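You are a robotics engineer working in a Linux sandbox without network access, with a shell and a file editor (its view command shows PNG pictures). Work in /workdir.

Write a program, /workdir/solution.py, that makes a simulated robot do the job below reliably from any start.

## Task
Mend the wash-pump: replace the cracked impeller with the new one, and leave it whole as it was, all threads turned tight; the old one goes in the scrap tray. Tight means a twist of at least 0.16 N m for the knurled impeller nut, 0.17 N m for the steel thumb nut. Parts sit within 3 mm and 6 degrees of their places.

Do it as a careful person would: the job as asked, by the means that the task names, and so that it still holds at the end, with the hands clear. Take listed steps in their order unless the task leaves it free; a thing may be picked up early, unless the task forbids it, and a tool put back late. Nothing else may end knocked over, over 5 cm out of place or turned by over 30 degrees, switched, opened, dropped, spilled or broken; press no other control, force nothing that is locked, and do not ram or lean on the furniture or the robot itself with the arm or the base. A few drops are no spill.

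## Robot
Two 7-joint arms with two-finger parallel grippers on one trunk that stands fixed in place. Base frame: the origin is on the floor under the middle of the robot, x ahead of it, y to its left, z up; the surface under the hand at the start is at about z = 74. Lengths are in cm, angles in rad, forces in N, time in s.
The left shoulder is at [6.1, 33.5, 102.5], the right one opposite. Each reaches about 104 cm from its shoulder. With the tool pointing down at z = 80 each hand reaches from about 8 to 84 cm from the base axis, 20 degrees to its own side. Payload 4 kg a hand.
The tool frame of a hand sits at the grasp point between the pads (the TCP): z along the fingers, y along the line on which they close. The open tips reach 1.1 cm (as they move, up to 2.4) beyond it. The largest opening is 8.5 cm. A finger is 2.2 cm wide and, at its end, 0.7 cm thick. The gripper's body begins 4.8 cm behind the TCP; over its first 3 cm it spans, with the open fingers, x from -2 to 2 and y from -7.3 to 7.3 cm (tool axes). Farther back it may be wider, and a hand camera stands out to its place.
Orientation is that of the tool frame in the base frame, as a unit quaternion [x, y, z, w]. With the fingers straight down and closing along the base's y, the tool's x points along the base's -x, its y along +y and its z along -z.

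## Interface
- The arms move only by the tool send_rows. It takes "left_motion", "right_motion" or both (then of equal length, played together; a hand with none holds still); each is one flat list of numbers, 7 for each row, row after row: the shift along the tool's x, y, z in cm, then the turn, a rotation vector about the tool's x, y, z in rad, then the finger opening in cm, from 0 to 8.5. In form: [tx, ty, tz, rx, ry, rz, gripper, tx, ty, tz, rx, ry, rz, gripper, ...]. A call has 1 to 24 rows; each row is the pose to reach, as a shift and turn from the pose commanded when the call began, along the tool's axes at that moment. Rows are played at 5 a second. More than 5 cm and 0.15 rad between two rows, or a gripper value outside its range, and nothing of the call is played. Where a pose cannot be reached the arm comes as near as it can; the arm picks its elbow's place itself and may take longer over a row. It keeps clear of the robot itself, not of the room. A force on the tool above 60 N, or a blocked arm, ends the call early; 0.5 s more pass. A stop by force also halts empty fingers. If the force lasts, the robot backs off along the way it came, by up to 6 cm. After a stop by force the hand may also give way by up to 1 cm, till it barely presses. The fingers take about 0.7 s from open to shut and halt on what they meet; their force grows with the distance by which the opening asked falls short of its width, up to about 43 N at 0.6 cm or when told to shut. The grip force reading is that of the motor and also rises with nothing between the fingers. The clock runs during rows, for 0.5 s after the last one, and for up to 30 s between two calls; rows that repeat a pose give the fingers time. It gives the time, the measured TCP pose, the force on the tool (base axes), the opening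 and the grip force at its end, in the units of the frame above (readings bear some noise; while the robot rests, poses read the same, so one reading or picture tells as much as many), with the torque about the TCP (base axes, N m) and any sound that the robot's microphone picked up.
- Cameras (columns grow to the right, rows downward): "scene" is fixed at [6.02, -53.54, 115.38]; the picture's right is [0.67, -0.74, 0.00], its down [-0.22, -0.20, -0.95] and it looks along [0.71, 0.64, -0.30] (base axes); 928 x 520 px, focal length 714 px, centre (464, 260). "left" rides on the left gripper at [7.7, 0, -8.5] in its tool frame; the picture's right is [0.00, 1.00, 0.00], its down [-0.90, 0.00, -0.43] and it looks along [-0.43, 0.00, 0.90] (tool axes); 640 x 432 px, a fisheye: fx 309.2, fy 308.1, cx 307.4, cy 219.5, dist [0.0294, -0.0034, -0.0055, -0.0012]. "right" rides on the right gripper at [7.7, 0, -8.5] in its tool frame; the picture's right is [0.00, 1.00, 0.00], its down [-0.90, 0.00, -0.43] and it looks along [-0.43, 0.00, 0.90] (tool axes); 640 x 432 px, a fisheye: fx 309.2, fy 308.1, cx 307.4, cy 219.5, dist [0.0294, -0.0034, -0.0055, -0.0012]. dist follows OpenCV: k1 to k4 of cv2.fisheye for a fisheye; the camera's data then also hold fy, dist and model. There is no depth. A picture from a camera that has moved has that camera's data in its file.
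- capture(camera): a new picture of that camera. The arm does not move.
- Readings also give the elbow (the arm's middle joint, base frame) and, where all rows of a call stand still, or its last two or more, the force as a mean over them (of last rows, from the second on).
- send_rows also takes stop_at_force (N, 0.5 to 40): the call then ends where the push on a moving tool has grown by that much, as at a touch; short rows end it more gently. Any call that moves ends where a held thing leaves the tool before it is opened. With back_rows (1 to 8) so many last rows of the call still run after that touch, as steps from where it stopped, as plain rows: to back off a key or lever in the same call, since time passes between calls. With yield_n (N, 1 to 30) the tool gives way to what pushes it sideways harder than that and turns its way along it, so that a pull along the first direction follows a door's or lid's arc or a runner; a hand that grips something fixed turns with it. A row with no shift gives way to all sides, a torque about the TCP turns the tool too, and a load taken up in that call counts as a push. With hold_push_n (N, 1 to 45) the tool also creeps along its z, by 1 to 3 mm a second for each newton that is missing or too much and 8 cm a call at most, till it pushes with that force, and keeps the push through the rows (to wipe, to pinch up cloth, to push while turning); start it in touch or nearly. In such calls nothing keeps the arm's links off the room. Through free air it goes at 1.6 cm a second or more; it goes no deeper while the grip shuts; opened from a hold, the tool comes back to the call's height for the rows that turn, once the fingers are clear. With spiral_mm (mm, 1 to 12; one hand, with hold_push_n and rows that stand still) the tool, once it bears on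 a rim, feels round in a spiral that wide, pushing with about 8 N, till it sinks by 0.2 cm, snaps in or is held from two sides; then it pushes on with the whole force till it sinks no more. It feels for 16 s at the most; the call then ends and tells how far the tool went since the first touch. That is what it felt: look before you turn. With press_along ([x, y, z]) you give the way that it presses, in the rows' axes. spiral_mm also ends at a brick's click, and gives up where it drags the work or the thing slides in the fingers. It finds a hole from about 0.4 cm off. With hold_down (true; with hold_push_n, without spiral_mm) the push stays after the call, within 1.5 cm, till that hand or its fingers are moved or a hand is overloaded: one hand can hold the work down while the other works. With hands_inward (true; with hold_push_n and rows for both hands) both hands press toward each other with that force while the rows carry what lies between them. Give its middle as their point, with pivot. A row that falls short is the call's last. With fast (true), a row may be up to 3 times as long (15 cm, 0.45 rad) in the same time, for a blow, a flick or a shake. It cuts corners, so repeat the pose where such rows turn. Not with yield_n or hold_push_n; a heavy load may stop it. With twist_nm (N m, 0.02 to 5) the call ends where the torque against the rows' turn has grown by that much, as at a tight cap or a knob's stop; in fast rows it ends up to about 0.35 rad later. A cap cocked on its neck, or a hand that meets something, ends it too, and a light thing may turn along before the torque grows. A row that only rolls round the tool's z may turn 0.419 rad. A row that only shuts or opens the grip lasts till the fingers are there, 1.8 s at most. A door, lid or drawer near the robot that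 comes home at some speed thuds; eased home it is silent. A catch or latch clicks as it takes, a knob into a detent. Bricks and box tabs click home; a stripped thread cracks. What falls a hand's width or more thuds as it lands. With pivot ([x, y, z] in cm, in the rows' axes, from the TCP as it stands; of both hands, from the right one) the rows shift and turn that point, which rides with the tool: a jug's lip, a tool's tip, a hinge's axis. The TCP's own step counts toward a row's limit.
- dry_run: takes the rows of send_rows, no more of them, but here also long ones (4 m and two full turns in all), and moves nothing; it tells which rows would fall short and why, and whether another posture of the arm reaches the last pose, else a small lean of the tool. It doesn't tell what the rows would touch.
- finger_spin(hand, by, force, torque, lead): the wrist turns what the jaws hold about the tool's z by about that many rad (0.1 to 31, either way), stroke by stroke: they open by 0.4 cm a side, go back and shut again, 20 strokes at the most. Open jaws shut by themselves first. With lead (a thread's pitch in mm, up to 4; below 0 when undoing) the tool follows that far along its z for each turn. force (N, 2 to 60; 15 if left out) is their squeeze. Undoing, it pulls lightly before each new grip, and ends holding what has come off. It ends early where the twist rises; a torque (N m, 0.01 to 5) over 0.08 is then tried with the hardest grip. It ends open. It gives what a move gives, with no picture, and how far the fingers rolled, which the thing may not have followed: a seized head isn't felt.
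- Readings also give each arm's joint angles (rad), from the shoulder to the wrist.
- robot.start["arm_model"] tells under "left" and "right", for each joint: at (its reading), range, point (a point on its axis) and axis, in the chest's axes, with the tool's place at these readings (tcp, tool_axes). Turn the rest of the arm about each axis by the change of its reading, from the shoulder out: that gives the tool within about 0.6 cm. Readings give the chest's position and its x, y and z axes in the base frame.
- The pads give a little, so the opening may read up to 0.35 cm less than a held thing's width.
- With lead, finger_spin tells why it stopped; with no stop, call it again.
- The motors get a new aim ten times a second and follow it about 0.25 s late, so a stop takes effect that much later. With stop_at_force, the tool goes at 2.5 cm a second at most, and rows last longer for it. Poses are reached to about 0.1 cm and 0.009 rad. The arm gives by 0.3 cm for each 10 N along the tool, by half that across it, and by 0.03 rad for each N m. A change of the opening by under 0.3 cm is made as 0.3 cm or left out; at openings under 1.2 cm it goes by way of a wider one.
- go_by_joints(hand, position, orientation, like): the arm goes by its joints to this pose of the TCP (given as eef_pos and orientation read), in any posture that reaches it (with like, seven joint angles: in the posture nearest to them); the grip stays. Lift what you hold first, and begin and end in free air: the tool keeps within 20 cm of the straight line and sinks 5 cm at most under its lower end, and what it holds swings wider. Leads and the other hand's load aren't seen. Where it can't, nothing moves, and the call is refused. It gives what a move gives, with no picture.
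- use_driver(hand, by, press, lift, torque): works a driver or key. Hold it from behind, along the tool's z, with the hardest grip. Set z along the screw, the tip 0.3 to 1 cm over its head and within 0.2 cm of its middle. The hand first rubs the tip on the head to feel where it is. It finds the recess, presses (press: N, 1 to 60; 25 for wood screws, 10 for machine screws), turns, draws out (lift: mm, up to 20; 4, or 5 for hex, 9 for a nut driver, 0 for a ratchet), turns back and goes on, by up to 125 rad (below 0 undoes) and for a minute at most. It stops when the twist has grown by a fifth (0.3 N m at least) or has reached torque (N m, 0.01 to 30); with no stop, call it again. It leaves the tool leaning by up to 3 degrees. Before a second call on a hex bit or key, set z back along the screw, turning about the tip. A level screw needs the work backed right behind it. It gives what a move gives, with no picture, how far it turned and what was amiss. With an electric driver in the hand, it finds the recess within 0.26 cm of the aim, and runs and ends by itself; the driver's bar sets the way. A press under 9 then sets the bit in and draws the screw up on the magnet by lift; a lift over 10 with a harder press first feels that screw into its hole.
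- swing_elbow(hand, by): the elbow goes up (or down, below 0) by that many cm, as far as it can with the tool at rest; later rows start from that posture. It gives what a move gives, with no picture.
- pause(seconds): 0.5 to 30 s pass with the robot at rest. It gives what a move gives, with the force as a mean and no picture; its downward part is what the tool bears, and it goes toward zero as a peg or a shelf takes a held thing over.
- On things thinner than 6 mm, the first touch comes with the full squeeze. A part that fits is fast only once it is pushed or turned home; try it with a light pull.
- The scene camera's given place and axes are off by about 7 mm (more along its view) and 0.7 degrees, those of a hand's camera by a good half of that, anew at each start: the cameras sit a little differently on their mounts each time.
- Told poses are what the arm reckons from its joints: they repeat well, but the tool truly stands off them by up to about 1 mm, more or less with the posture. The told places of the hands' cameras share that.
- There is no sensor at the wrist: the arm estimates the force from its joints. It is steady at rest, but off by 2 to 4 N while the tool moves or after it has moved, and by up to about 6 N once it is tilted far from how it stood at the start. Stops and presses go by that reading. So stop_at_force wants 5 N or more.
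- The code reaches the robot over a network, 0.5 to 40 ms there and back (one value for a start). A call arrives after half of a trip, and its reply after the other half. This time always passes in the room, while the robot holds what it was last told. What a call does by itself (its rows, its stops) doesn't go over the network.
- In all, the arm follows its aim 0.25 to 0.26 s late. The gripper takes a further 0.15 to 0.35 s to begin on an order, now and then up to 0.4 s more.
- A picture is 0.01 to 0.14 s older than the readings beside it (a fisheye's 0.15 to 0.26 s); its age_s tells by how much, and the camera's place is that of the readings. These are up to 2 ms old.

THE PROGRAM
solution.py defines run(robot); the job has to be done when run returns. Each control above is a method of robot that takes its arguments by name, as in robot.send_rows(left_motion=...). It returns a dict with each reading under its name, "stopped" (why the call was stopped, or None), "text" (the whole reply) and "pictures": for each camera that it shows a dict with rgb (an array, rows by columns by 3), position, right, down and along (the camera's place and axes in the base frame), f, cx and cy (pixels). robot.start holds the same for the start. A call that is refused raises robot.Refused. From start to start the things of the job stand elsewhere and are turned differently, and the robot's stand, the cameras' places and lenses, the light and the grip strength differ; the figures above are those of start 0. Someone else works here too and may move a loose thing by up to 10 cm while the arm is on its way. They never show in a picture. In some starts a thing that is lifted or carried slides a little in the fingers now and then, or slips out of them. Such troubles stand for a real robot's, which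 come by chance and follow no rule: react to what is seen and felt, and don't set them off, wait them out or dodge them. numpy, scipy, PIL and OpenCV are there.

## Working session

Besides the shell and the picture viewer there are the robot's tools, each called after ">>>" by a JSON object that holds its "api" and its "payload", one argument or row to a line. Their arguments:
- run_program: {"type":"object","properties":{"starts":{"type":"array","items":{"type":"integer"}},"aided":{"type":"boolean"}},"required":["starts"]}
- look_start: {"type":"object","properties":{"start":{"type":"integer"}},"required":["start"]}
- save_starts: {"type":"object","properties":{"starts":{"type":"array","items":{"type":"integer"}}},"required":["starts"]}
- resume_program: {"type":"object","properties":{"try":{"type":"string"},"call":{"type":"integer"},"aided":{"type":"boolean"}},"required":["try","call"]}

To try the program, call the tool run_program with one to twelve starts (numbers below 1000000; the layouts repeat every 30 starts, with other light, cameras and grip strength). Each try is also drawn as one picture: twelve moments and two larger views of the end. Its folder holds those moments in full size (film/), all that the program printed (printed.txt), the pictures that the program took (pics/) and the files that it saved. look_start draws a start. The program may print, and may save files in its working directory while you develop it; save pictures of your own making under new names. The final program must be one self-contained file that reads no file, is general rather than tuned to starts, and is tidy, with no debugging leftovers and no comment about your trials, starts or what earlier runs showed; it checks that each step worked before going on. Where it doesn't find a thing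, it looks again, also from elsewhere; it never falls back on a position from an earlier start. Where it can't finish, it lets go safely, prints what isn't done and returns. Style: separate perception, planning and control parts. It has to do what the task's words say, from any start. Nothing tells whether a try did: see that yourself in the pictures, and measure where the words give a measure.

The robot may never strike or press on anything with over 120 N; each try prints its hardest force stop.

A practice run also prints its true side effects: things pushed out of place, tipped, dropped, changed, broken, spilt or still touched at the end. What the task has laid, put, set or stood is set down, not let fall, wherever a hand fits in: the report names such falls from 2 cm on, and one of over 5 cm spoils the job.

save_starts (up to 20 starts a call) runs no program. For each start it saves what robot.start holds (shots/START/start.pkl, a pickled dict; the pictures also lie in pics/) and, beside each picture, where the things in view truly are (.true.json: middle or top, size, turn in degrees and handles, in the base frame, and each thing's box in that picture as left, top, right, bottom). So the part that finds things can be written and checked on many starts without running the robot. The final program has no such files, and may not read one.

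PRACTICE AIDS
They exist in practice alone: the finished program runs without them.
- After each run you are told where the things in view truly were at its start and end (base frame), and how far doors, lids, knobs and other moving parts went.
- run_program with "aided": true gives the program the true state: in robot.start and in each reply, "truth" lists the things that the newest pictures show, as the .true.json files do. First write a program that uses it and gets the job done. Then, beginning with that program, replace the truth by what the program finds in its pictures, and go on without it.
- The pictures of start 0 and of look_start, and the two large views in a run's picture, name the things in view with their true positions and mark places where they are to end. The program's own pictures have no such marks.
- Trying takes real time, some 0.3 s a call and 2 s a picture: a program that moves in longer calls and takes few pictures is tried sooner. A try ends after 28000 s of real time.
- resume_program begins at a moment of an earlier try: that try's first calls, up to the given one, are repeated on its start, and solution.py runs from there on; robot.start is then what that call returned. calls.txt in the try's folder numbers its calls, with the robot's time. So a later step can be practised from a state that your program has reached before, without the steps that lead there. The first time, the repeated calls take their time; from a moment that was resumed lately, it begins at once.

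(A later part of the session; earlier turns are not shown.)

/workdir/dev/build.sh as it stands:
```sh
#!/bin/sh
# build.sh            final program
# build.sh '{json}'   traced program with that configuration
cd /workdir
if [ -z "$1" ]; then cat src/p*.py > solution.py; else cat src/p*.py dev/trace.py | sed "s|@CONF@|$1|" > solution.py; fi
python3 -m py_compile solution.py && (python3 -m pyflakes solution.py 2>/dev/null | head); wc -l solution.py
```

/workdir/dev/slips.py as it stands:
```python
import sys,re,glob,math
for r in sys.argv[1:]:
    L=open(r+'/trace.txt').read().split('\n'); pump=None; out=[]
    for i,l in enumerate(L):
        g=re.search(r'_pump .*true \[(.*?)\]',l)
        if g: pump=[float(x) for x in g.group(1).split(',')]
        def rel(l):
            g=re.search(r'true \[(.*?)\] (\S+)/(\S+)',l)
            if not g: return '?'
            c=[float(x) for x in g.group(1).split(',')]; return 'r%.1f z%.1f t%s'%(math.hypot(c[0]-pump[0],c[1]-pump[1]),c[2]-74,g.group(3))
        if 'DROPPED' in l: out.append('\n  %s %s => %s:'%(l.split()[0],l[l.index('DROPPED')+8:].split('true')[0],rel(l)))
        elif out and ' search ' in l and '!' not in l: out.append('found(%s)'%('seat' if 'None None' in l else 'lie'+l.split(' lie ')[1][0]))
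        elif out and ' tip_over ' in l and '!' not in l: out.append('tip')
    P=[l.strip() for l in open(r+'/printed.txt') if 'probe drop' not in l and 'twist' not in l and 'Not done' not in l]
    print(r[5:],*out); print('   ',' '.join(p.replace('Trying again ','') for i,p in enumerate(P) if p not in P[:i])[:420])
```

```bash
cd /workdir && dev/build.sh && python3 dev/slips.py runs/031_*; cat dev/lib.py dev/st.py dev/maxf.py
```

```text
1941 solution.py
031_start1 
  265 diffuser ring r 6.9 z 12.5  => r16.5 z1.0 t180: found(lie0) 
  406 cracked impeller r 1.6 z 13.4  => r11.6 z0.9 t177:
    Stopped: the cracked impeller is not to be found.
031_start10 
  271 diffuser ring r 1.3 z 12.4  => r1.0 z10.6 t42:
    Stopped: the diffuser ring is not to be found.
031_start11 
  264 cover r 1.4 z 12.5  => r14.6 z2.6 t0: found(lie0) 
  397 knurled impeller nut r 13.6 z 5.8  => ?: found(lie0) 
  433 thrust collar r 2.8 z 12.5  => ?: found(lie1) found(lie0) found(lie0) 
  554 cracked impeller r 8.5 z 8.9  => ?: found(lie0) 
  629 new impeller r 4.3 z 12.5  => ?:
    (thrust collar: it is not in the fingers). Stopped: the new impeller is not to be found.
031_start12 
  190 thumb nut 2 r 8.9 z 11.7  => r9.0 z0.7 t0: found(lie0)
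    (thumb nut 2: the fingers met something on their way down). (thumb nut 2: stopped in row 1 (right hand): the force on the tool passed its limit at 62 N (the readings are from after the stop); the commanded pose is now the measured one). (thumb nut 2: stopped in row 3 (right hand): the force on the tool passed its limit at 60 N (the readings are from after the stop); the commanded pose is now the measured one). (thumb
031_start14 
  188 thumb nut 2 r 10.8 z 6.8  => r10.8 z0.7 t0: found(lie0) 
  407 thrust collar r 6.4 z 11.3  => r6.5 z8.0 t0: found(lie0) 
  455 cracked impeller r 2.7 z 12.8  => r2.7 z8.9 t0:
    Stopped: the cracked impeller is not to be found.
031_start15 
  254 thumb nut 3 r 8.7 z 11.8  => r8.8 z1.5 t0: found(lie0) 
  437 thrust collar r 6.6 z 9.6  => r6.6 z8.0 t0: found(lie1) 
  492 cracked impeller r 13.1 z 5.0  => r9.9 z0.9 t178:
    Stopped: the cracked impeller is not to be found.
031_start16 
  295 cover r 4.1 z 12.6  => r12.2 z3.5 t9:
    Stopped: the cover is not to be found.
031_start2 
  186 thumb nut 2 r 9.2 z 9.2  => r9.1 z0.7 t0: found(lie0)
    (thumb nut 2: the fingers met something on their way down). (thumb nut 2: stopped in row 3 (right hand): the force on the tool passed its limit at 60 N (the readings are from after the stop); the commanded pose is now the measured one). (thumb nut 2: stopped in row 1 (right hand): the force on the tool passed its limit at 80 N (the readings are from after the stop); the commanded pose is now the measured one). Stoppe
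031_start24 
  215 thumb nut 3 r 5.0 z 12.4  => r5.0 z8.3 t0: found(lie0)
    (thumb nut 3: the fingers met something on their way down). Stopped: thumb nut 3: the fingers met something on their way down.
031_start26 
  285 cover r 13.2 z 12.4  => r13.1 z2.9 t5: found(lie0) 
  325 diffuser ring r 3.5 z 12.5  => r4.9 z10.5 t87:
    Stopped: the diffuser ring is not to be found.
031_start4 
  279 diffuser ring r 7.4 z 12.6  => r17.7 z1.0 t180: found(lie0) 
  376 knurled impeller nut r 6.4 z 11.2  => r68.5 z-72.2 t92: found(seat) found(seat) found(seat) found(seat) found(seat) found(seat)
    (knurled impeller nut: it is not in the fingers). Stopped: knurled impeller nut: it is not in the fingers.
031_start5 
  140 thumb nut 2 r 10.3 z 7.6  => r11.3 z0.7 t180: found(lie1) 
  240 cover r 14.5 z 8.2  => r14.1 z2.6 t0: found(lie0) found(seat) 
  416 cracked impeller r 2.7 z 12.5  => r2.8 z8.9 t0:
    (cracked impeller: it is not in the fingers). Stopped: the cracked impeller is not to be found.
import sys,glob,time,math
sys.path.insert(0,'/workdir/dev')
from data import *
import cv2
for f in sorted(glob.glob('/workdir/src/p[0-5]*.py')): exec(compile(open(f).read(),f,'exec'))
def overlay(view,items,scale=3,crop=None,mask=True,rad=None):
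    im=(view.rgb*255).astype('u1').copy()
    if mask: im[view.clear<0.5]=(im[view.clear<0.5]*0.6+[0,0,80]).astype('u1')
    im=cv2.resize(im,None,fx=scale,fy=scale,interpolation=cv2.INTER_CUBIC); allp=[]
    for shape,pose in items:
        m=Match(view,shape,pose,2); w=m.weights(1.8); allp+=list(m.pixels)
        for p,x in zip(m.pixels,w):
            cv2.circle(im,tuple(int(round(c)) for c in (p+0.5)*scale-0.5),1,(0,255,0) if x>0.4 else (255,0,255),-1)
    if rad and allp:
        a=np.array(allp); c=((a.min(0)+a.max(0))/2).astype(int); c=np.clip(c,rad,[640-rad,432-rad]); crop=(c[0]-rad,c[1]-rad,c[0]+rad,c[1]+rad)
    if crop: im=im[crop[1]*scale:crop[3]*scale,crop[0]*scale:crop[2]*scale]
    return im
def sheet(ims,cols,out='/workdir/my/a.png',labels=None):
    h=max(i.shape[0] for i in ims); w=max(i.shape[1] for i in ims); W=np.zeros((h*((len(ims)+cols-1)//cols),w*cols,3),'u1')
    for k,i in enumerate(ims):
        i=np.ascontiguousarray(i if i.ndim==3 else np.dstack([i]*3))
        if labels: cv2.putText(i,str(labels[k]),(3,14),0,0.5,(255,255,0),1)
        W[k//cols*h:k//cols*h+i.shape[0],k%cols*w:k%cols*w+i.shape[1]]=i
    Image.fromarray(W).save(out)
def true_pump(s):
    t=things(s); n=np.array(list(t['nuts']))[:3]; c=n.mean(0); z=np.cross(n[1]-n[0],n[2]-n[0]); z/=np.linalg.norm(z)*np.sign(z[2])
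    x=c-n[0]; x-=z*(x@z); x/=np.linalg.norm(x)
    want=heading(math.radians(t['pump cover']['yaw']+270))
    x=max([(c-k)/np.linalg.norm(c-k) for k in n],key=lambda v:v@want); x-=z*(x@z); x/=np.linalg.norm(x)
    return Pose(c-10.9*z,np.array([x,np.cross(z,x),z]).T)
class Frozen:
    """keeps sample counts the same while sizes are varied"""
    def __init__(s): s.rec=[]; s.play=None
    def __call__(s,x,*a):
        if s.play is None: s.rec.append(_round(x)); return s.rec[-1]
        return s.play.pop(0)
_round=round
def bundle(build,G,keys,sets,reaches,sig=0.3,verbose=True):
    """sets: list of dict(views,pose,freedom,cal)"""
    global round
    for reach in reaches:
        fr=Frozen(); round=fr; base=build(G); var=[]
        for k in keys:
            fr.play=list(fr.rec); var.append(build({**G,k:G[k]+1e-3}))
        round=_round
        K=len(keys); N=np.eye(K)/sig**2; b=np.zeros(K); back=[]
        for S in sets:
            m=S['views'][0].mount; spread=np.concatenate([S['freedom'],Mount.SPREAD*S['cal']]); free=np.flatnonzero(spread); F=len(free)
            A=np.zeros((F+K,F+K)); r=np.zeros(F+K); A[:F,:F]=np.diag(1/spread[free]**2); r[:F]=-np.concatenate([np.zeros(6),m.error])[free]/spread[free]**2
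            for v in S['views']:
                pose=S['pose']; eye=pose.to_own(v.camera().origin); M=Match(v,base,pose,reach)
                if not len(M.points): continue
                o=base.outline(eye); idx=np.flatnonzero(~base.hidden(o,eye)); idx=idx[v.shows(v.project(pose.to_world(o[idx]))[None])[0]]
                J=[M.shift(pose.nudged(p[:6]),m.error+p[6:])*1e3 for p in np.eye(12)[free]*1e-3]
                for sh in var:
                    d=sh.outline(eye)[idx]-o[idx]; d[np.abs(d).max(1)>0.01]=0
                    J.append(((v.project(pose.to_world(o[idx]+d))-M.pixels)*M.normals).sum(1)*1e3)
                J=np.array(J); W=J*M.weights(0.6*reach); A+=W@J.T; r+=W@M.offsets
            Ai=np.linalg.inv(A[:F,:F]); N+=A[F:,F:]-A[F:,:F]@Ai@A[:F,F:]; b+=r[F:]-A[F:,:F]@Ai@r[:F]; back.append((Ai,A[:F,F:],r[:F],free))
        dg=np.linalg.solve(N,b) if K else np.zeros(0)
        for k,d in zip(keys,dg): G[k]+=d
        for S,(Ai,B,r,free) in zip(sets,back):
            st=np.zeros(12); st[free]=Ai@(r-B@dg); S['pose']=S['pose'].nudged(st[:6]); m=S['views'][0].mount; m.error=m.error+st[6:]
    if verbose: print({k:_round(float(G[k]),3) for k in keys})
FLAT=[n for n in range(30) if n not in (0,3,6,7,8,18,19,20,22,27,29)]
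def runviews(run,calls,mount=None):
    """views of a traced run by call number"""
    mount=mount or Mount(); op={}
    for l in open('/workdir/runs/%s/rows.txt'%run):
        w=l.split(); op[int(w[0])]=float(w[w.index('op')+1])
    ps=sorted((p for p in glob.glob('/workdir/runs/%s/pics/*_right.png'%run) if not os.path.basename(p).startswith('000')),key=lambda p:int(os.path.basename(p).split('_')[0]))
    cs=[int(l.split()[0]) for l in open('/workdir/runs/%s/trace.txt'%run) if ' pic ' in l]
    return [View(pic(ps[cs.index(c)]),op[c-1],mount) for c in calls]
def piccalls(run): return [int(l.split()[0]) for l in open('/workdir/runs/%s/trace.txt'%run) if ' pic ' in l]
def crop(v,c=(307,300),r=80,s=2):
    c=np.clip(np.round(c).astype(int),r,[640-r,432-r])
    im=(v.rgb*255).astype('u1')[c[1]-r:c[1]+r,c[0]-r:c[0]+r]; return cv2.resize(im,None,fx=s,fy=s,interpolation=cv2.INTER_CUBIC)
def runmount(run):
    l=[l for l in open('/workdir/runs/%s/trace.txt'%run) if ' mount ' in l][-1]; m=Mount(); m.error=np.array([float(x) for x in l.split(' mount ')[1].strip('[] \n').split()]); return m
def resviews(run,calls,mount=None):
    """views of a resumed traced run by call number"""
    mount=mount or Mount(); op={}
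    for l in open('/workdir/runs/%s/rows.txt'%run):
        w=l.split(); op[int(w[0])]=float(w[w.index('op')+1])
    ps=sorted(glob.glob('/workdir/runs/%s/pics/*_right.png'%run),key=lambda p:int(os.path.basename(p).split('_')[0])); cs=piccalls(run)
    ps=ps[len(ps)-len(cs):]
    return [View(pic(ps[cs.index(c)]),op[c-1],mount) for c in calls]
import pickle
def load_bench(path):
    d=pickle.load(open(path,'rb')); b=Bench(); U=lambda p: None if p is None else Pose(*p)
    b.pump=U(d['pump']); b.tray=U(d['tray']); b.table=TableMap.__new__(TableMap); vars(b.table).update(d['table'])
    for p,(fitted,turns,pose,berth) in zip(b.parts,d['parts']):
        p.fitted,p.turns,p.pose=fitted,turns,U(pose)
        if berth is not None: b.berths[p]=berth
    return b
def draw(b,extra=(),paths=(),s=3):
    im=np.zeros(GRID.shape[:2]+(3,),'u1'); im[b.table.to_edge>0]=(150,110,60); im[b.table.to_clutter==0]=(220,220,220); im[~cells_near(SHOULDER,PART_REACH)]//=2
    im=cv2.resize(im,None,fx=s,fy=s,interpolation=cv2.INTER_NEAREST)
    P=lambda p:(int((p[1]-GRID[0,0,1])/CELL*s),int((p[0]-GRID[0,0,0])/CELL*s))
    cv2.polylines(im,[np.array([P(b.pump.to_world([*c,0])) for c in PLATE_CORNERS])],True,(255,255,0)); cv2.circle(im,P(b.pump.origin),int(7.2/CELL*s),(255,255,0))
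    for n in b.thumb_nuts: cv2.circle(im,P(b.seat_of(n).origin),3,(255,255,0),-1)
    cv2.polylines(im,[np.array([P(b.tray.to_world([x,y,0])) for x,y in ((6,5),(6,-5),(-6,-5),(-6,5))])],True,(255,0,0))
    for p in b.parts:
        if p.pose is not None: cv2.circle(im,P(p.pose.origin),int(p.kind.radius/CELL*s),(255,255,255))
        elif p in b.berths: cv2.circle(im,P(b.berths[p]),int(p.kind.radius/CELL*s),(0,255,255))
    for e in extra: cv2.circle(im,P(e),4,(0,255,0),-1)
    for w in paths:
        for q in w: cv2.circle(im,P(q),2,(int(np.clip((q[2]-76)*20,0,255)),255-int(np.clip((q[2]-76)*20,0,255)),255),-1)
    return np.ascontiguousarray(im[::-1,::-1][int(12/CELL*s):-int(10/CELL*s),int(20/CELL*s):-int(14/CELL*s)])
import sys,re,glob
for r in sys.argv[1:]:
    out=[]
    for l in open(r+'/rows.txt'):
        m=re.search(r' F \[(.*?)\]',l); F=[float(x) for x in m.group(1).split(',')]
        h=(F[0]**2+F[1]**2)**.5
        if h>9 or F[2]>14 or 'heard' in l or 'short' in l: out.append(l.split()[0]+':'+m.group(1).replace(' ','')+(' '+l[l.index('heard'):][:20].strip() if 'heard' in l else '')+(' short' if 'short' in l else ''))
    print(r,len(out),*out[:14])
```

```bash
cd /workdir && for s in 2 12; do echo "== $s"; awk '$1>=180' runs/031_start$s/trace.txt | grep -v "  pic\|  fit\|calibrate" | cut -c1-210 | head -24; done; awk '$1>=205 && $1<=262' runs/031_start2/rows.txt | grep -v pause | cut -c1-230 | head -40
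```

```text
== 2
 180  368.7 turn_nut -1 -> True p[73.98, -23.87, 87.6] F[0.4, -0.9, 4.9] op 2.48 22.3 turns 6.88 true [74.0, -24.0, 85.5] -164/0
 181  369.4 pulls_free  -> True p[73.96, -23.93, 87.92] F[0.2, -1.8, 3.3] op 2.48 21.7 turns 6.88 true [74.0, -24.0, 85.8] -165/0
 183  375.4 lift 1.440 -> None p[74.0, -23.88, 89.44] F[-0.9, -2.5, 2.5] op 2.48 22.2 turns 6.88 true [74.0, -24.0, 87.3] -44/0
 186  379.4 DROPPED thumb nut 2 r 9.2 z 9.2 true [75.6, -28.2, 74.7] -38/0
 186  379.4 ! put_down thumb nut 2 [76.40 -33.60 74.00] Mishap('probe drop')
 188  381.5 back_off  -> None p[75.55, -28.15, 90.62] F[-0.4, -2.0, 2.5] op 3.28 0.1 turns 6.88 true [75.6, -28.2, 74.7] -38/0
 202  397.3 study_pump  -> None P[68.30 -22.66 74.00] 168.3/0.0 true [68.3, -22.8, 80.0] -102/0 mount [0.366 -0.186 0.505 0.003 0.005 -0.000]
 202  397.3 sees_on_pump thumb nut 2  -> False None lie 0 true [66.5, -17.3, 84.9] -101/0
 202  397.3 sees_on_pump thumb nut 2  -> False None lie 0 true [66.5, -17.3, 84.9] -101/0
 202  397.3 sees_on_pump thumb nut 2  -> False None lie 0 true [66.5, -17.3, 84.9] -101/0
 202  397.3 sees_on_pump thumb nut 2  -> False None lie 0 true [66.5, -17.3, 84.9] -101/0
 214  411.3   found h1.4 -0.7 P[75.58 -28.05 74.00] -122.7/0.0 0.834
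 214  411.3   found h1.4 -0.2 P[75.59 -28.05 74.00] -122.7/0.0 0.588
 214  411.3 find_loose thumb nut 2  P[75.60 -28.10 83.25] -122.7/0.6 18.000  -> True P[75.58 -28.05 74.00] -122.7/0.0 lie 0 true [75.6, -28.2, 74.7] -38/0
 214  411.3 search thumb nut 2 P[75.60 -28.10 83.25] -122.7/0.6 -> None P[75.58 -28.05 74.00] -122.7/0.0 lie 0 true [75.6, -28.2, 74.7] -38/0
 226  428.4 check_round [75.58 -28.09 86.04] -> None 
 226  428.4 recover thumb nut 2 -> None 
 232  436.9 sees_standing thumb nut 2 -> True P[75.57 -28.05 74.00] -122.7/0.0 lie 0 true [75.6, -28.2, 74.7] -38/0
 232  436.9 hover_over thumb nut 2 [76.40 -33.60 74.00] -> S(-3.71 0.00) 
 239  445.2 back_off  -> None p[75.59, -28.11, 81.26] F[-0.2, 0.5, 3.5] op 3.2 0.0 
 253  462.0 check_round [75.64 -28.07 77.08] -> None 
 253  462.0 recover thumb nut 2 -> None 
 256  470.2 ! hover_over thumb nut 2 [76.40 -33.60 74.00] Mishap('stopped in row 3 (right hand): the force on the tool passed its limit at 60 N (the readings are from after the stop); the commanded pose is no
 258  471.8 back_off  -> None p[74.67, -28.08, 88.27] F[-0.7, -1.2, 2.4] op 3.28 0.0 
== 12
 183  376.9 close_on thumb nut 2 P[73.33 -25.62 84.80] -160.4/0.0 None -> None p[73.27, -25.61, 87.63] F[1.7, -0.3, 1.9] op 2.48 23.2 turns 6.02 true [73.3, -25.5, 85.5] -79/0
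 184  382.5 turn_nut -1 -> True p[73.3, -25.63, 87.65] F[0.4, -0.7, 1.6] op 2.48 23.0 turns 6.87 true [73.3, -25.6, 85.5] -129/0
 185  383.2 pulls_free  -> True p[73.29, -25.67, 87.97] F[0.3, -0.1, -1.1] op 2.48 23.3 turns 6.87 true [73.3, -25.6, 85.8] -129/0
 187  386.6 lift 1.430 -> None p[73.27, -25.63, 89.45] F[0.6, 0.2, -0.4] op 2.48 23.2 turns 6.87 true [73.2, -25.6, 87.3] 141/1
 190  390.0 DROPPED thumb nut 2 r 8.9 z 11.7 true [75.0, -22.1, 74.7] 150/0
 190  390.0 ! put_down thumb nut 2 [74.00 -15.20 74.00] Mishap('probe drop')
 192  392.0 back_off  -> None p[74.03, -22.35, 93.22] F[1.1, 0.2, -1.1] op 3.28 0.1 turns 6.87 true [75.0, -22.1, 74.7] 150/0
 204  407.1 study_pump  -> None P[67.88 -27.57 74.00] -160.5/0.0 true [67.8, -27.5, 80.0] -70/0 mount [0.006 0.459 -0.266 0.002 0.003 0.005]
 204  407.1 sees_on_pump thumb nut 2  -> False None lie 0 true [63.4, -23.7, 84.9] -70/0
 204  407.1 sees_on_pump thumb nut 2  -> False None lie 0 true [63.4, -23.7, 84.9] -70/0
 204  407.1 sees_on_pump thumb nut 2  -> False None lie 0 true [63.4, -23.7, 84.9] -70/0
 204  407.1 sees_on_pump thumb nut 2  -> False None lie 0 true [63.4, -23.7, 84.9] -70/0
 216  421.3   found h1.4 -0.7 P[75.08 -22.22 74.00] 59.0/0.0 0.798
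 216  421.3   found h1.4 -0.2 P[75.11 -22.25 74.00] 59.0/0.0 0.587
 216  421.3   found h2.5 -0.2 P[65.14 -20.73 74.00] 109.2/0.0 0.599
 216  421.3 find_loose thumb nut 2  P[75.00 -22.28 85.68] 59.0/0.8 18.000  -> True P[75.08 -22.22 74.00] 59.0/0.0 lie 0 true [75.0, -22.1, 74.7] 150/0
 216  421.3 search thumb nut 2 P[75.00 -22.28 85.68] 59.0/0.8 -> None P[75.08 -22.22 74.00] 59.0/0.0 lie 0 true [75.0, -22.1, 74.7] 150/0
 228  439.3 check_round [75.03 -22.25 88.49] -> None 
 228  439.3 recover thumb nut 2 -> None 
 232  445.3 sees_standing thumb nut 2 -> True P[75.03 -22.28 74.00] 59.0/0.0 lie 0 true [75.0, -22.1, 74.7] 150/0
 232  445.3 hover_over thumb nut 2 [74.00 -15.20 74.00] -> S(-2.90 0.00) 
 238  451.3 back_off  -> None p[74.98, -22.38, 83.94] F[-0.2, 0.2, -1.3] op 3.28 0.0 
 252  469.2 check_round [75.16 -22.03 79.23] -> None 
 252  469.2 recover thumb nut 2 -> None 
206 402.8 send_rows 11 [-0.05 -0.05 0.68 -0.01 0.00 1.50 8.50]  p [70.59, -28.49, 96.27] F [0.0, -2.2, 2.3] M [0.37, -0.15, -0.04] op 8.52 0.0 q [0.20,0.93,0.45,0.70,-0.36,1.57,1.15]  
209 406.6 send_rows 11 [0.02 -0.01 0.70 -0.00 -0.00 1.50 8.50]  p [70.6, -28.47, 95.63] F [0.1, -1.2, 2.4] M [0.14, -0.18, -0.04] op 8.52 0.2 q [0.28,0.95,0.70,0.73,-0.56,1.58,-0.27]  
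212 410.3 send_rows 11 [0.00 -0.02 0.76 -0.00 -0.00 1.50 8.50]  p [70.62, -28.45, 94.8] F [0.4, -1.4, 3.5] M [0.06, 0.0, 0.07] op 8.52 0.1 q [0.34,1.00,0.93,0.74,-0.74,1.62,-1.71]  
215 416.1 send_rows 1 [0.03 0.03 -2.12 -0.00 -0.00 0.10 8.50]  p [70.56, -28.45, 96.97] F [0.7, -1.1, 4.1] M [0.1, -0.11, 0.14] op 8.52 0.2 q [0.32,0.99,0.93,0.68,-0.74,1.68,-1.82]  
218 419.9 send_rows 11 [0.00 -0.06 0.64 0.01 0.00 -1.50 8.50]  p [70.63, -28.46, 96.39] F [0.3, -1.5, 2.0] M [0.13, 0.08, 0.25] op 8.52 0.1 q [0.28,0.96,0.71,0.70,-0.56,1.61,-0.38]  
221 423.7 send_rows 11 [-0.02 0.03 0.77 0.00 0.00 -1.50 8.50]  p [70.62, -28.57, 95.58] F [0.5, -1.2, 4.0] M [0.08, -0.09, 0.03] op 8.52 0.1 q [0.21,0.93,0.46,0.73,-0.36,1.54,1.06]  
224 427.4 send_rows 11 [0.06 -0.07 0.66 0.00 -0.00 -1.50 8.50]  p [70.65, -28.49, 94.9] F [-0.9, -0.2, 3.5] M [0.16, -0.03, 0.02] op 8.52 0.0 q [0.13,0.92,0.18,0.73,-0.14,1.50,2.47]  
227 433.2 send_rows 20 [-1.99 1.84 2.08 -0.00 -0.00 2.76 3.25]  p [73.3, -28.22, 92.78] F [-1.3, -1.4, 2.1] M [0.22, -0.28, 0.1] op 3.2 0.1 q [0.22,1.06,0.63,0.56,-0.54,1.61,-0.19]  
228 434.1 send_rows 2 [0.27 -0.10 0.15 0.00 0.00 0.28 3.25]  p [73.57, -28.35, 92.48] F [1.2, -4.0, 1.5] M [0.33, 0.01, 0.12] op 3.2 0.0 q [0.23,1.06,0.66,0.56,-0.57,1.61,-0.47]  
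229 434.8 send_rows 1 [1.13 -1.04 -0.15 -0.00 -0.00 -0.00 3.25]  p [75.12, -27.96, 92.81] F [-1.6, -1.5, 3.3] M [0.01, -0.25, 0.0] op 3.2 0.1 q [0.17,1.14,0.65,0.35,-0.58,1.71,-0.52]  
230 435.9 send_rows 3 [0.40 -0.23 11.41 0.01 -0.00 0.01 3.25]  p [75.66, -27.92, 81.56] F [0.2, -0.1, 5.9] M [-0.09, -0.12, 0.16] op 3.2 0.0 q [0.23,1.21,0.66,0.60,-0.63,1.44,-0.44]  
233 437.7 send_rows 1 [0.05 0.07 -0.00 -0.01 0.00 -0.00 3.25]  p [75.64, -28.03, 81.44] F [1.9, -0.8, 2.9] M [-0.08, 0.24, 0.22] op 3.2 0.1 q [0.23,1.21,0.66,0.60,-0.63,1.44,-0.44]  
234 438.4 send_rows 1 [-0.05 0.05 -0.00 -0.01 0.00 0.00 3.25]  p [75.53, -28.09, 81.43] F [2.0, -0.4, 4.4] M [-0.07, 0.31, 0.24] op 3.2 0.1 q [0.24,1.21,0.67,0.61,-0.62,1.44,-0.44]  
235 439.1 send_rows 1 [0.01 -0.06 -0.01 0.01 -0.00 -0.00 3.25]  p [75.49, -27.99, 81.42] F [0.5, -2.1, 1.1] M [0.23, 0.03, 0.2] op 3.2 0.0 q [0.23,1.22,0.67,0.59,-0.62,1.45,-0.44]  
236 439.9 send_rows 1 [0.10 0.00 -0.02 0.00 0.01 0.00 3.25]  p [75.62, -28.06, 81.48] F [-0.7, -2.9, 2.0] M [0.32, -0.11, 0.08] op 3.2 0.2 q [0.24,1.21,0.67,0.62,-0.62,1.43,-0.44]  
237 442.8 send_rows 12 [-0.07 0.03 4.68 0.00 0.00 0.00 3.25] 10.0 p [75.64, -28.07, 77.08] F [-1.6, -1.2, 8.2] M [0.16, -0.11, 0.14] op 3.24 0.4 q [0.24,1.25,0.65,0.66,-0.63,1.35,-0.42]  
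238 443.5 send_rows 1 [0.00 0.00 0.00 0.00 0.00 0.00 3.25]  p [75.64, -28.07, 77.08] F [-1.6, -1.1, 8.2] M [0.16, -0.12, 0.14] op 3.24 0.9 q [0.24,1.25,0.65,0.66,-0.63,1.35,-0.42]  
239 445.2 send_rows 2 [0.03 -0.01 -4.60 -0.00 -0.00 -0.00 3.25]  p [75.59, -28.11, 81.26] F [-0.2, 0.5, 3.5] M [-0.16, -0.09, 0.03] op 3.2 0.0 q [0.23,1.21,0.65,0.62,-0.61,1.42,-0.44]  
240 446.3 send_rows 3 [-0.34 0.26 -11.37 -0.00 -0.00 -0.00 3.25]  p [75.13, -28.15, 92.63] F [-0.8, -0.6, 0.8] M [0.07, -0.27, 0.06] op 3.2 0.0 q [0.18,1.13,0.64,0.39,-0.57,1.68,-0.52]  
241 447.0 send_rows 1 [-1.23 0.93 -0.01 -0.00 -0.00 -0.00 3.25]  p [73.62, -28.26, 92.66] F [-1.5, -0.1, 2.4] M [-0.07, -0.23, -0.01] op 3.2 0.2 q [0.24,1.06,0.69,0.57,-0.59,1.61,-0.45]  
242 449.7 send_rows 11 [-2.36 1.74 -4.37 -0.01 -0.00 1.46 8.50]  p [70.7, -28.34, 97.0] F [0.7, -1.6, 4.1] M [0.27, 0.02, 0.12] op 8.52 0.1 q [0.32,0.99,0.90,0.67,-0.72,1.68,-1.84]  
245 453.4 send_rows 11 [0.10 -0.02 0.73 0.00 -0.00 -1.50 8.50]  p [70.68, -28.54, 96.22] F [-0.9, -1.4, 2.0] M [0.19, -0.2, 0.17] op 8.52 0.2 q [0.27,0.95,0.67,0.70,-0.53,1.60,-0.39]  
248 457.1 send_rows 11 [0.04 -0.01 0.69 -0.00 -0.00 -1.50 8.50]  p [70.68, -28.44, 95.57] F [-0.2, -0.9, 4.2] M [0.03, -0.04, -0.02] op 8.52 0.0 q [0.19,0.93,0.41,0.70,-0.32,1.56,1.04]  
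251 461.0 send_rows 11 [-0.05 -0.00 0.68 -0.00 -0.00 -1.50 8.50]  p [70.67, -28.51, 94.89] F [-0.3, -1.2, 3.0] M [0.03, -0.16, 0.12] op 8.52 0.0 q [0.11,0.92,0.13,0.72,-0.11,1.50,2.45]  
254 467.0 send_rows 20 [-1.63 1.49 1.66 0.08 0.06 2.64 3.25]  p [72.85, -28.36, 93.27] F [-0.3, -1.0, 2.3] M [0.04, -0.08, 0.02] op 3.28 0.0 q [0.16,1.06,0.54,0.52,-0.52,1.66,-0.07]  
255 468.9 send_rows 7 [0.78 -0.16 0.62 0.01 -0.03 0.92 3.25]  p [73.62, -28.33, 92.6] F [-0.4, -1.3, 3.7] M [0.09, -0.09, 0.04] op 3.28 0.0 q [0.13,1.12,0.59,0.40,-0.62,1.73,-1.01]  
256 470.2 send_rows 3 [1.84 -1.86 10.98 -0.00 -0.00 -0.00 3.25]  p [75.12, -28.05, 83.73] F [1.5, -2.7, 6.0] M [0.24, 0.04, -0.01] op 3.28 0.6 q [0.13,1.24,0.57,0.42,-0.62,1.61,-1.00] stopped in row 3 (right hand): the force on th
257 470.9 send_rows 1 [0.00 0.00 0.00 0.00 0.00 0.00 3.25]  p [75.12, -28.04, 83.74] F [1.1, -2.5, 5.0] M [0.24, 0.04, 0.0] op 3.28 0.4 q [0.13,1.24,0.57,0.42,-0.62,1.61,-1.00]  
258 471.8 send_rows 2 [-0.67 0.52 -4.55 0.00 0.00 -0.00 3.25]  p [74.67, -28.08, 88.27] F [-0.7, -1.2, 2.4] M [0.16, -0.43, 0.05] op 3.28 0.0 q [0.12,1.20,0.56,0.36,-0.61,1.70,-1.02]  
259 472.7 send_rows 2 [-0.84 0.96 -4.29 -0.00 -0.00 -0.00 3.25]  p [73.63, -28.15, 92.72] F [1.2, -0.8, 3.1] M [0.01, 0.05, 0.1] op 3.28 0.0 q [0.11,1.14,0.56,0.34,-0.59,1.77,-1.03]  
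260 475.0 send_rows 8 [-1.60 2.81 -4.11 0.06 0.09 0.94 8.50]  p [70.63, -28.42, 97.01] F [-0.7, 1.3, 3.7] M [-0.27, -0.28, 0.0] op 8.52 0.1 q [0.28,0.95,0.73,0.69,-0.57,1.63,-1.87]  
```

```bash
cd /workdir && ls runs | cut -d_ -f1 | uniq -c | tr '\n' ' '; echo; for r in runs/01[0-9]_* runs/023_* runs/027_*; do if [ -f $r/printed.txt ]; then x=$(grep -h "Trying again\|Stopped" $r/printed.txt | uniq | cut -c1-90 | tr '\n' ' ' | cut -c1-220); [ -n "$x" ] && echo "${r#runs/}: $x"; fi; done
```

```text
      1 003       1 004       2 005       6 006       1 007       1 008       1 009      12 010      12 011       6 012       3 013       2 014       4 015       4 016      12 017       1 018       1 019       1 021       1 022      12 023       1 024       1 025       1 026      12 027       1 028       1 029       1 030      12 031 
013_start3: Trying again (pump: stopped in row 8 (right hand): the arm was blocked; the commanded pose Trying again (pump: stopped in row 7 (right hand): the arm was blocked; the commanded pose 
014_start13: Trying again (the arm does not get there). Stopped: the arm does not get there. 
016_start1: Trying again (cracked impeller: the tray is not where it was). 
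016_start19: Trying again (thumb nut 3: stopped in row 14 (right hand): the held thing left the tool; t Trying again (cover: it has slid in the fingers). Trying again (thumb nut 3: it has slid in the fingers). Trying again (thumb nut
016_start5: Trying again (thumb nut 3: it is not in the fingers). Trying again (knurled impeller nut: it has slid in the fingers). Stopped: knurled impeller nut: it has slid in the fingers. 
016_start9: Trying again (knurled impeller nut: it has slid in the fingers). Stopped: knurled impeller nut: it has slid in the fingers. 
017_start0: Trying again (knurled impeller nut: it is not where it was). Stopped: knurled impeller nut: it is not where it was. 
017_start13: Trying again (cover: stopped in row 5 (right hand): the held thing left the tool; the comm Stopped: the cover is not to be found. 
017_start16: Trying again (thrust collar: the arm does not get there). Stopped: the thumb nut 3 does not get tight. 
017_start25: Trying again (pump: stopped in row 4 (right hand): the held thing left the tool; the comma Trying again (thumb nut 1: it has slid in the fingers). 
017_start28: Trying again (thumb nut 1: stopped in row 6 (right hand): the held thing left the tool; th Stopped: the thumb nut 1 is not to be found. 
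017_start3: Stopped: the thumb nut 1 does not get tight. 
017_start6: Stopped: there is no room to work. 
017_start8: Stopped: there is no room to work. 
018_start3: Trying again (thumb nut 1: stopped in row 1 (right hand): the held thing left the tool; th Stopped: the thumb nut 1 is not to be found. 
023_start13: Trying again (thumb nut 3: it is not in the fingers). 
023_start15: Trying again (thumb nut 2: stopped in row 5 (right hand): the held thing left the tool; th Trying again (thumb nut 2: stopped in row 10 (right hand): the held thing left the tool; t 
023_start17: Trying again (thumb nut 3: the fingers met something on their way down). Stopped: thumb nut 3: the fingers met something on their way down. 
023_start19: Trying again (cracked impeller: it is not in the fingers). Trying again (thumb nut 1: it has slid in the fingers). 
023_start28: Trying again (cover: it does not go on). 
027_start50: Trying again (thumb nut 1: it is not in the fingers). 
027_start52: Trying again (thumb nut 3: stopped in row 5 (right hand): the held thing left the tool; th 
027_start54: Trying again (thumb nut 3: it has slid in the fingers). 
```

```bash
cd /workdir && for r in 016_start19 016_start5 017_start13 017_start25 017_start28 018_start3 023_start13 023_start15 023_start19 027_start50 027_start52 027_start54; do echo "== $r"; grep -n "left the tool\|not in the fingers\|has slid" runs/$r/trace.txt | grep -v "put_down\|recover" | head -2 | cut -c1-130; n=$(grep -n "left the tool\|not in the fingers\|has slid" runs/$r/trace.txt | head -1 | cut -d: -f1); if [ -n "$n" ]; then head -$n runs/$r/trace.txt | grep "STEP\|close_on\|lift " | tail -3 | cut -c1-150 | awk '{$1=$1};1'; tail -n +$n runs/$r/trace.txt | grep "back_off\|search" | head -2 | cut -c1-200| awk '{$1=$1};1'; fi; done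 2>&1 | head -100
```

```text
== 016_start19
242 507.8 close_on thumb nut 3 P[63.75 -10.93 84.72] 163.7/0.0 -> None p[63.77, -10.95, 87.26] F[0.0, -1.4, -0.3] op 2.48 43.2 turns 5.16 true [63.7
247 521.3 close_on thumb nut 3 P[63.75 -10.93 84.80] 163.7/0.0 -> None p[63.78, -10.93, 87.39] F[-0.6, -0.5, -0.6] op 2.45 39.5 turns 6.02 true [63.
250 528.9 lift 1.700 -> None p[63.75, -10.97, 89.46] F[0.2, -1.4, -2.5] op 2.39 37.0 turns 6.88 true [63.7, -11.0, 87.5] -171/0
254 534.5 back_off -> None p[69.08, -17.28, 97.45] F[0.1, -0.5, -1.1] op 3.35 0.0 turns 6.88 true [69.9, -6.0, 74.7] 147/180
278 563.3 search thumb nut 3 P[69.09 -17.27 90.33] 11.9/0.5 -> None P[69.92 -5.96 74.00] 11.9/0.0 true [69.9, -6.0, 74.7] 147/180
== 016_start5
97: 211  452.7 ! lift 1.700 Mishap('it is not in the fingers')
202 430.0 close_on thumb nut 3 P[64.59 -22.58 84.72] 160.8/0.0 -> None p[64.6, -22.63, 87.27] F[0.7, 1.2, -0.6] op 2.44 21.9 turns 5.16 true [64.6,
208 444.9 close_on thumb nut 3 P[64.59 -22.58 84.80] 160.8/0.0 -> None p[64.6, -22.59, 87.36] F[4.4, -0.2, 0.1] op 2.48 25.5 turns 6.02 true [64.6,
211 452.7 ! lift 1.700 Mishap('it is not in the fingers')
213 454.6 back_off -> None p[64.53, -22.45, 94.04] F[-0.2, 2.1, -2.5] op 3.4 0.0 turns 6.88 true [64.6, -22.6, 85.5] -158/0
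225 468.2 search thumb nut 3 P[64.53 -22.49 86.85] 110.5/0.2 -> None None true [64.6, -22.6, 85.5] -158/0
== 017_start13
269 525.4 == STEP 5 take off the cover (1041 s)
279 537.0 close_on cover P[64.06 -9.28 83.60] 172.8/0.0 -> None p[64.1, -9.33, 89.31] F[-0.3, 0.7, -0.2] op 3.43 31.9 true [64.4, -9.2, 86.2] -96/0
280 539.5 lift 2.900 -> None p[64.08, -9.26, 92.25] F[2.3, 0.0, -1.3] op 3.43 31.4 true [64.3, -9.2, 89.1] -96/0
284 543.8 back_off -> None p[71.19, -24.52, 97.75] F[2.6, 0.3, -0.5] op 5.25 0.0 true [71.3, -36.2, 77.2] 104/135
314 581.3 ! search cover P[71.10 -24.54 87.51] 153.1/0.3 Failure('the cover is not to be found')
== 017_start25
20:  31   51.7 ! heave 75.000 Mishap('stopped in row 4 (right hand): the held thing left the tool; the commanded pose is now the m
21:  31   51.7 ! carry_pump pump [63.60 -9.60 74.00] Mishap('stopped in row 4 (right hand): the held thing left the tool; the comm
0 0.0 == STEP 0 look over the table (0 s)
21 30.4 == STEP 1 make room for the work (38 s)
29 47.8 close_on pump P[69.61 -8.03 74.00] -139.1/0.0 -> None p[68.92, -8.34, 88.77] F[-1.6, -1.8, -0.9] op 3.38 38.5 true [69.7, -8.0, 80.0] -49/
33 54.9 back_off -> None p[68.92, -8.32, 96.16] F[-1.8, 0.3, -3.2] op 5.43 0.0 true [69.7, -8.0, 80.0] -47/0
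84 128.4 back_off -> None p[62.95, -9.89, 91.91] F[-0.9, 1.0, -2.6] op 5.43 0.0 true [64.0, -9.3, 80.0] -49/0
== 017_start28
101 193.8 close_on thumb nut 1 P[62.57 -15.15 84.72] -164.7/0.0 None -> None p[62.63, -15.21, 87.47] F[-1.5, 0.2, 0.4] op 2.48 37.0 turns 5.16 true
106 207.0 close_on thumb nut 1 P[62.57 -15.15 84.80] -164.7/0.0 None -> None p[62.61, -15.17, 87.56] F[0.2, 0.2, -0.1] op 2.45 32.3 turns 6.02 true
109 215.1 lift 1.700 -> None p[62.6, -15.11, 89.65] F[-2.4, 1.6, -1.9] op 2.39 25.1 turns 6.88 true [62.7, -15.1, 87.6] -138/0
114 224.0 back_off -> None p[62.14, -20.53, 97.61] F[-1.9, 1.6, -1.6] op 3.25 0.0 turns 6.88 true [69.7, -8.1, 84.9] -75/0
144 262.7 ! search thumb nut 1 P[62.17 -20.54 90.27] -52.3/0.3 Failure('the thumb nut 1 is not to be found')
== 018_start3
70: 403  500.6 ! pulls_free  Mishap('stopped in row 1 (right hand): the held thing left the tool; the commanded pose is now the me
383 461.4 close_on thumb nut 1 P[63.76 -20.41 84.72] -120.8/0.0 None -> None p[63.74, -20.34, 87.46] F[-1.3, 4.0, -0.9] op 2.42 21.0 turns 5.15 true
391 477.1 close_on thumb nut 1 P[63.76 -20.41 84.80] -120.8/0.0 None -> None p[63.78, -20.3, 87.53] F[-0.1, 0.4, -0.6] op 2.45 20.7 turns 6.01 true
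401 494.5 close_on thumb nut 1 P[63.76 -20.41 84.80] -120.8/0.0 None -> None p[63.72, -20.38, 87.52] F[-2.9, 0.3, -0.2] op 2.45 20.9 turns 6.87 true
405 502.7 back_off -> None p[63.79, -20.35, 92.49] F[0.0, -1.0, -0.8] op 3.25 0.1 turns 7.73 true [63.8, -20.5, 84.8] 126/0
447 554.7 ! search thumb nut 1 P[63.83 -20.34 85.22] -171.1/0.4 Failure('the thumb nut 1 is not to be found')
== 023_start13
112: 236  496.6 ! lift 1.450 Mishap('it is not in the fingers')
228 473.8 close_on thumb nut 3 P[61.65 -3.81 84.72] 172.0/0.0 None -> None p[61.71, -3.8, 87.51] F[0.7, 0.2, -1.4] op 2.47 22.9 turns 5.16 true [61.
232 486.6 close_on thumb nut 3 P[61.65 -3.81 84.80] 172.0/0.0 None -> None p[61.67, -3.8, 87.54] F[0.2, 0.8, 0.2] op 2.47 22.6 turns 6.02 true [61.7
236 496.6 ! lift 1.450 Mishap('it is not in the fingers')
238 498.5 back_off -> None p[61.66, -3.76, 93.97] F[1.8, 1.1, -2.2] op 3.25 0.0 turns 6.88 true [61.7, -3.7, 85.5] 121/0
250 513.3 search thumb nut 3 P[61.68 -3.69 86.61] 48.2/0.5 -> None None true [61.7, -3.7, 85.5] 121/0
== 023_start15
== 023_start19
199: 403  809.7 ! lift 4.750 Mishap('it is not in the fingers')
395 798.8 == STEP 9 put the cracked impeller in the scrap tray (1545 s)
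402 807.2 close_on cracked impeller P[65.18 -16.55 81.90] 163.8/0.0 -> None p[65.18, -16.58, 85.47] F[-0.6, -2.0, 1.1] op 1.71 35.4 true [65.2, -16.
403 809.7 ! lift 4.750 Mishap('it is not in the fingers')
405 811.8 back_off -> None p[65.12, -16.49, 93.34] F[0.5, -1.7, -0.5] op 2.91 0.1 true [65.1, -16.6, 82.8] -96/0
417 825.5 search cracked impeller P[65.15 -16.50 85.15] 163.8/0.0 -> None None true [65.1, -16.6, 82.8] -96/0
== 027_start50
384: 646 1155.7 ! close_on thumb nut 1 P[72.39 -41.70 74.00] -100.6/0.0 Mishap('it is not in the fingers')
623 1125.1 lift 0.900 -> None p[61.53, -56.02, 80.57] F[1.4, -1.3, -1.2] op 3.49 33.7
636 1141.4 == STEP 15 fit the thumb nut 1 (1944 s)
646 1155.7 ! close_on thumb nut 1 P[72.39 -41.70 74.00] -100.6/0.0 Mishap('it is not in the fingers')
648 1157.7 back_off -> None p[72.39, -41.67, 81.41] F[-0.4, 0.1, -0.8] op 3.28 0.2 turns 6.88
661 1173.8 search thumb nut 1 P[72.37 -41.72 74.00] -100.6/0.0 -> None P[63.95 -43.35 74.00] -100.6/0.0 lie 0
== 027_start52
231 486.4 close_on thumb nut 3 P[65.45 -8.70 84.72] 145.8/0.0 None -> None p[65.44, -8.73, 87.49] F[0.3, 0.1, 1.2] op 2.45 21.6 turns 5.16
236 500.0 close_on thumb nut 3 P[65.45 -8.70 84.80] 145.8/0.0 None -> None p[65.43, -8.72, 87.61] F[0.2, -0.6, 1.0] op 2.48 21.2 turns 6.02
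240 508.4 lift 1.430 -> None p[65.48, -8.75, 89.45] F[0.0, -0.4, -0.8] op 2.48 21.2 turns 6.88
243 511.8 back_off -> None p[61.64, -5.62, 92.91] F[1.9, -1.5, -0.4] op 3.28 0.0 turns 6.88
267 540.0 search thumb nut 3 P[61.72 -5.59 85.44] 95.2/0.1 -> None P[54.76 1.85 74.00] 95.2/0.0 lie 1
== 027_start54
```

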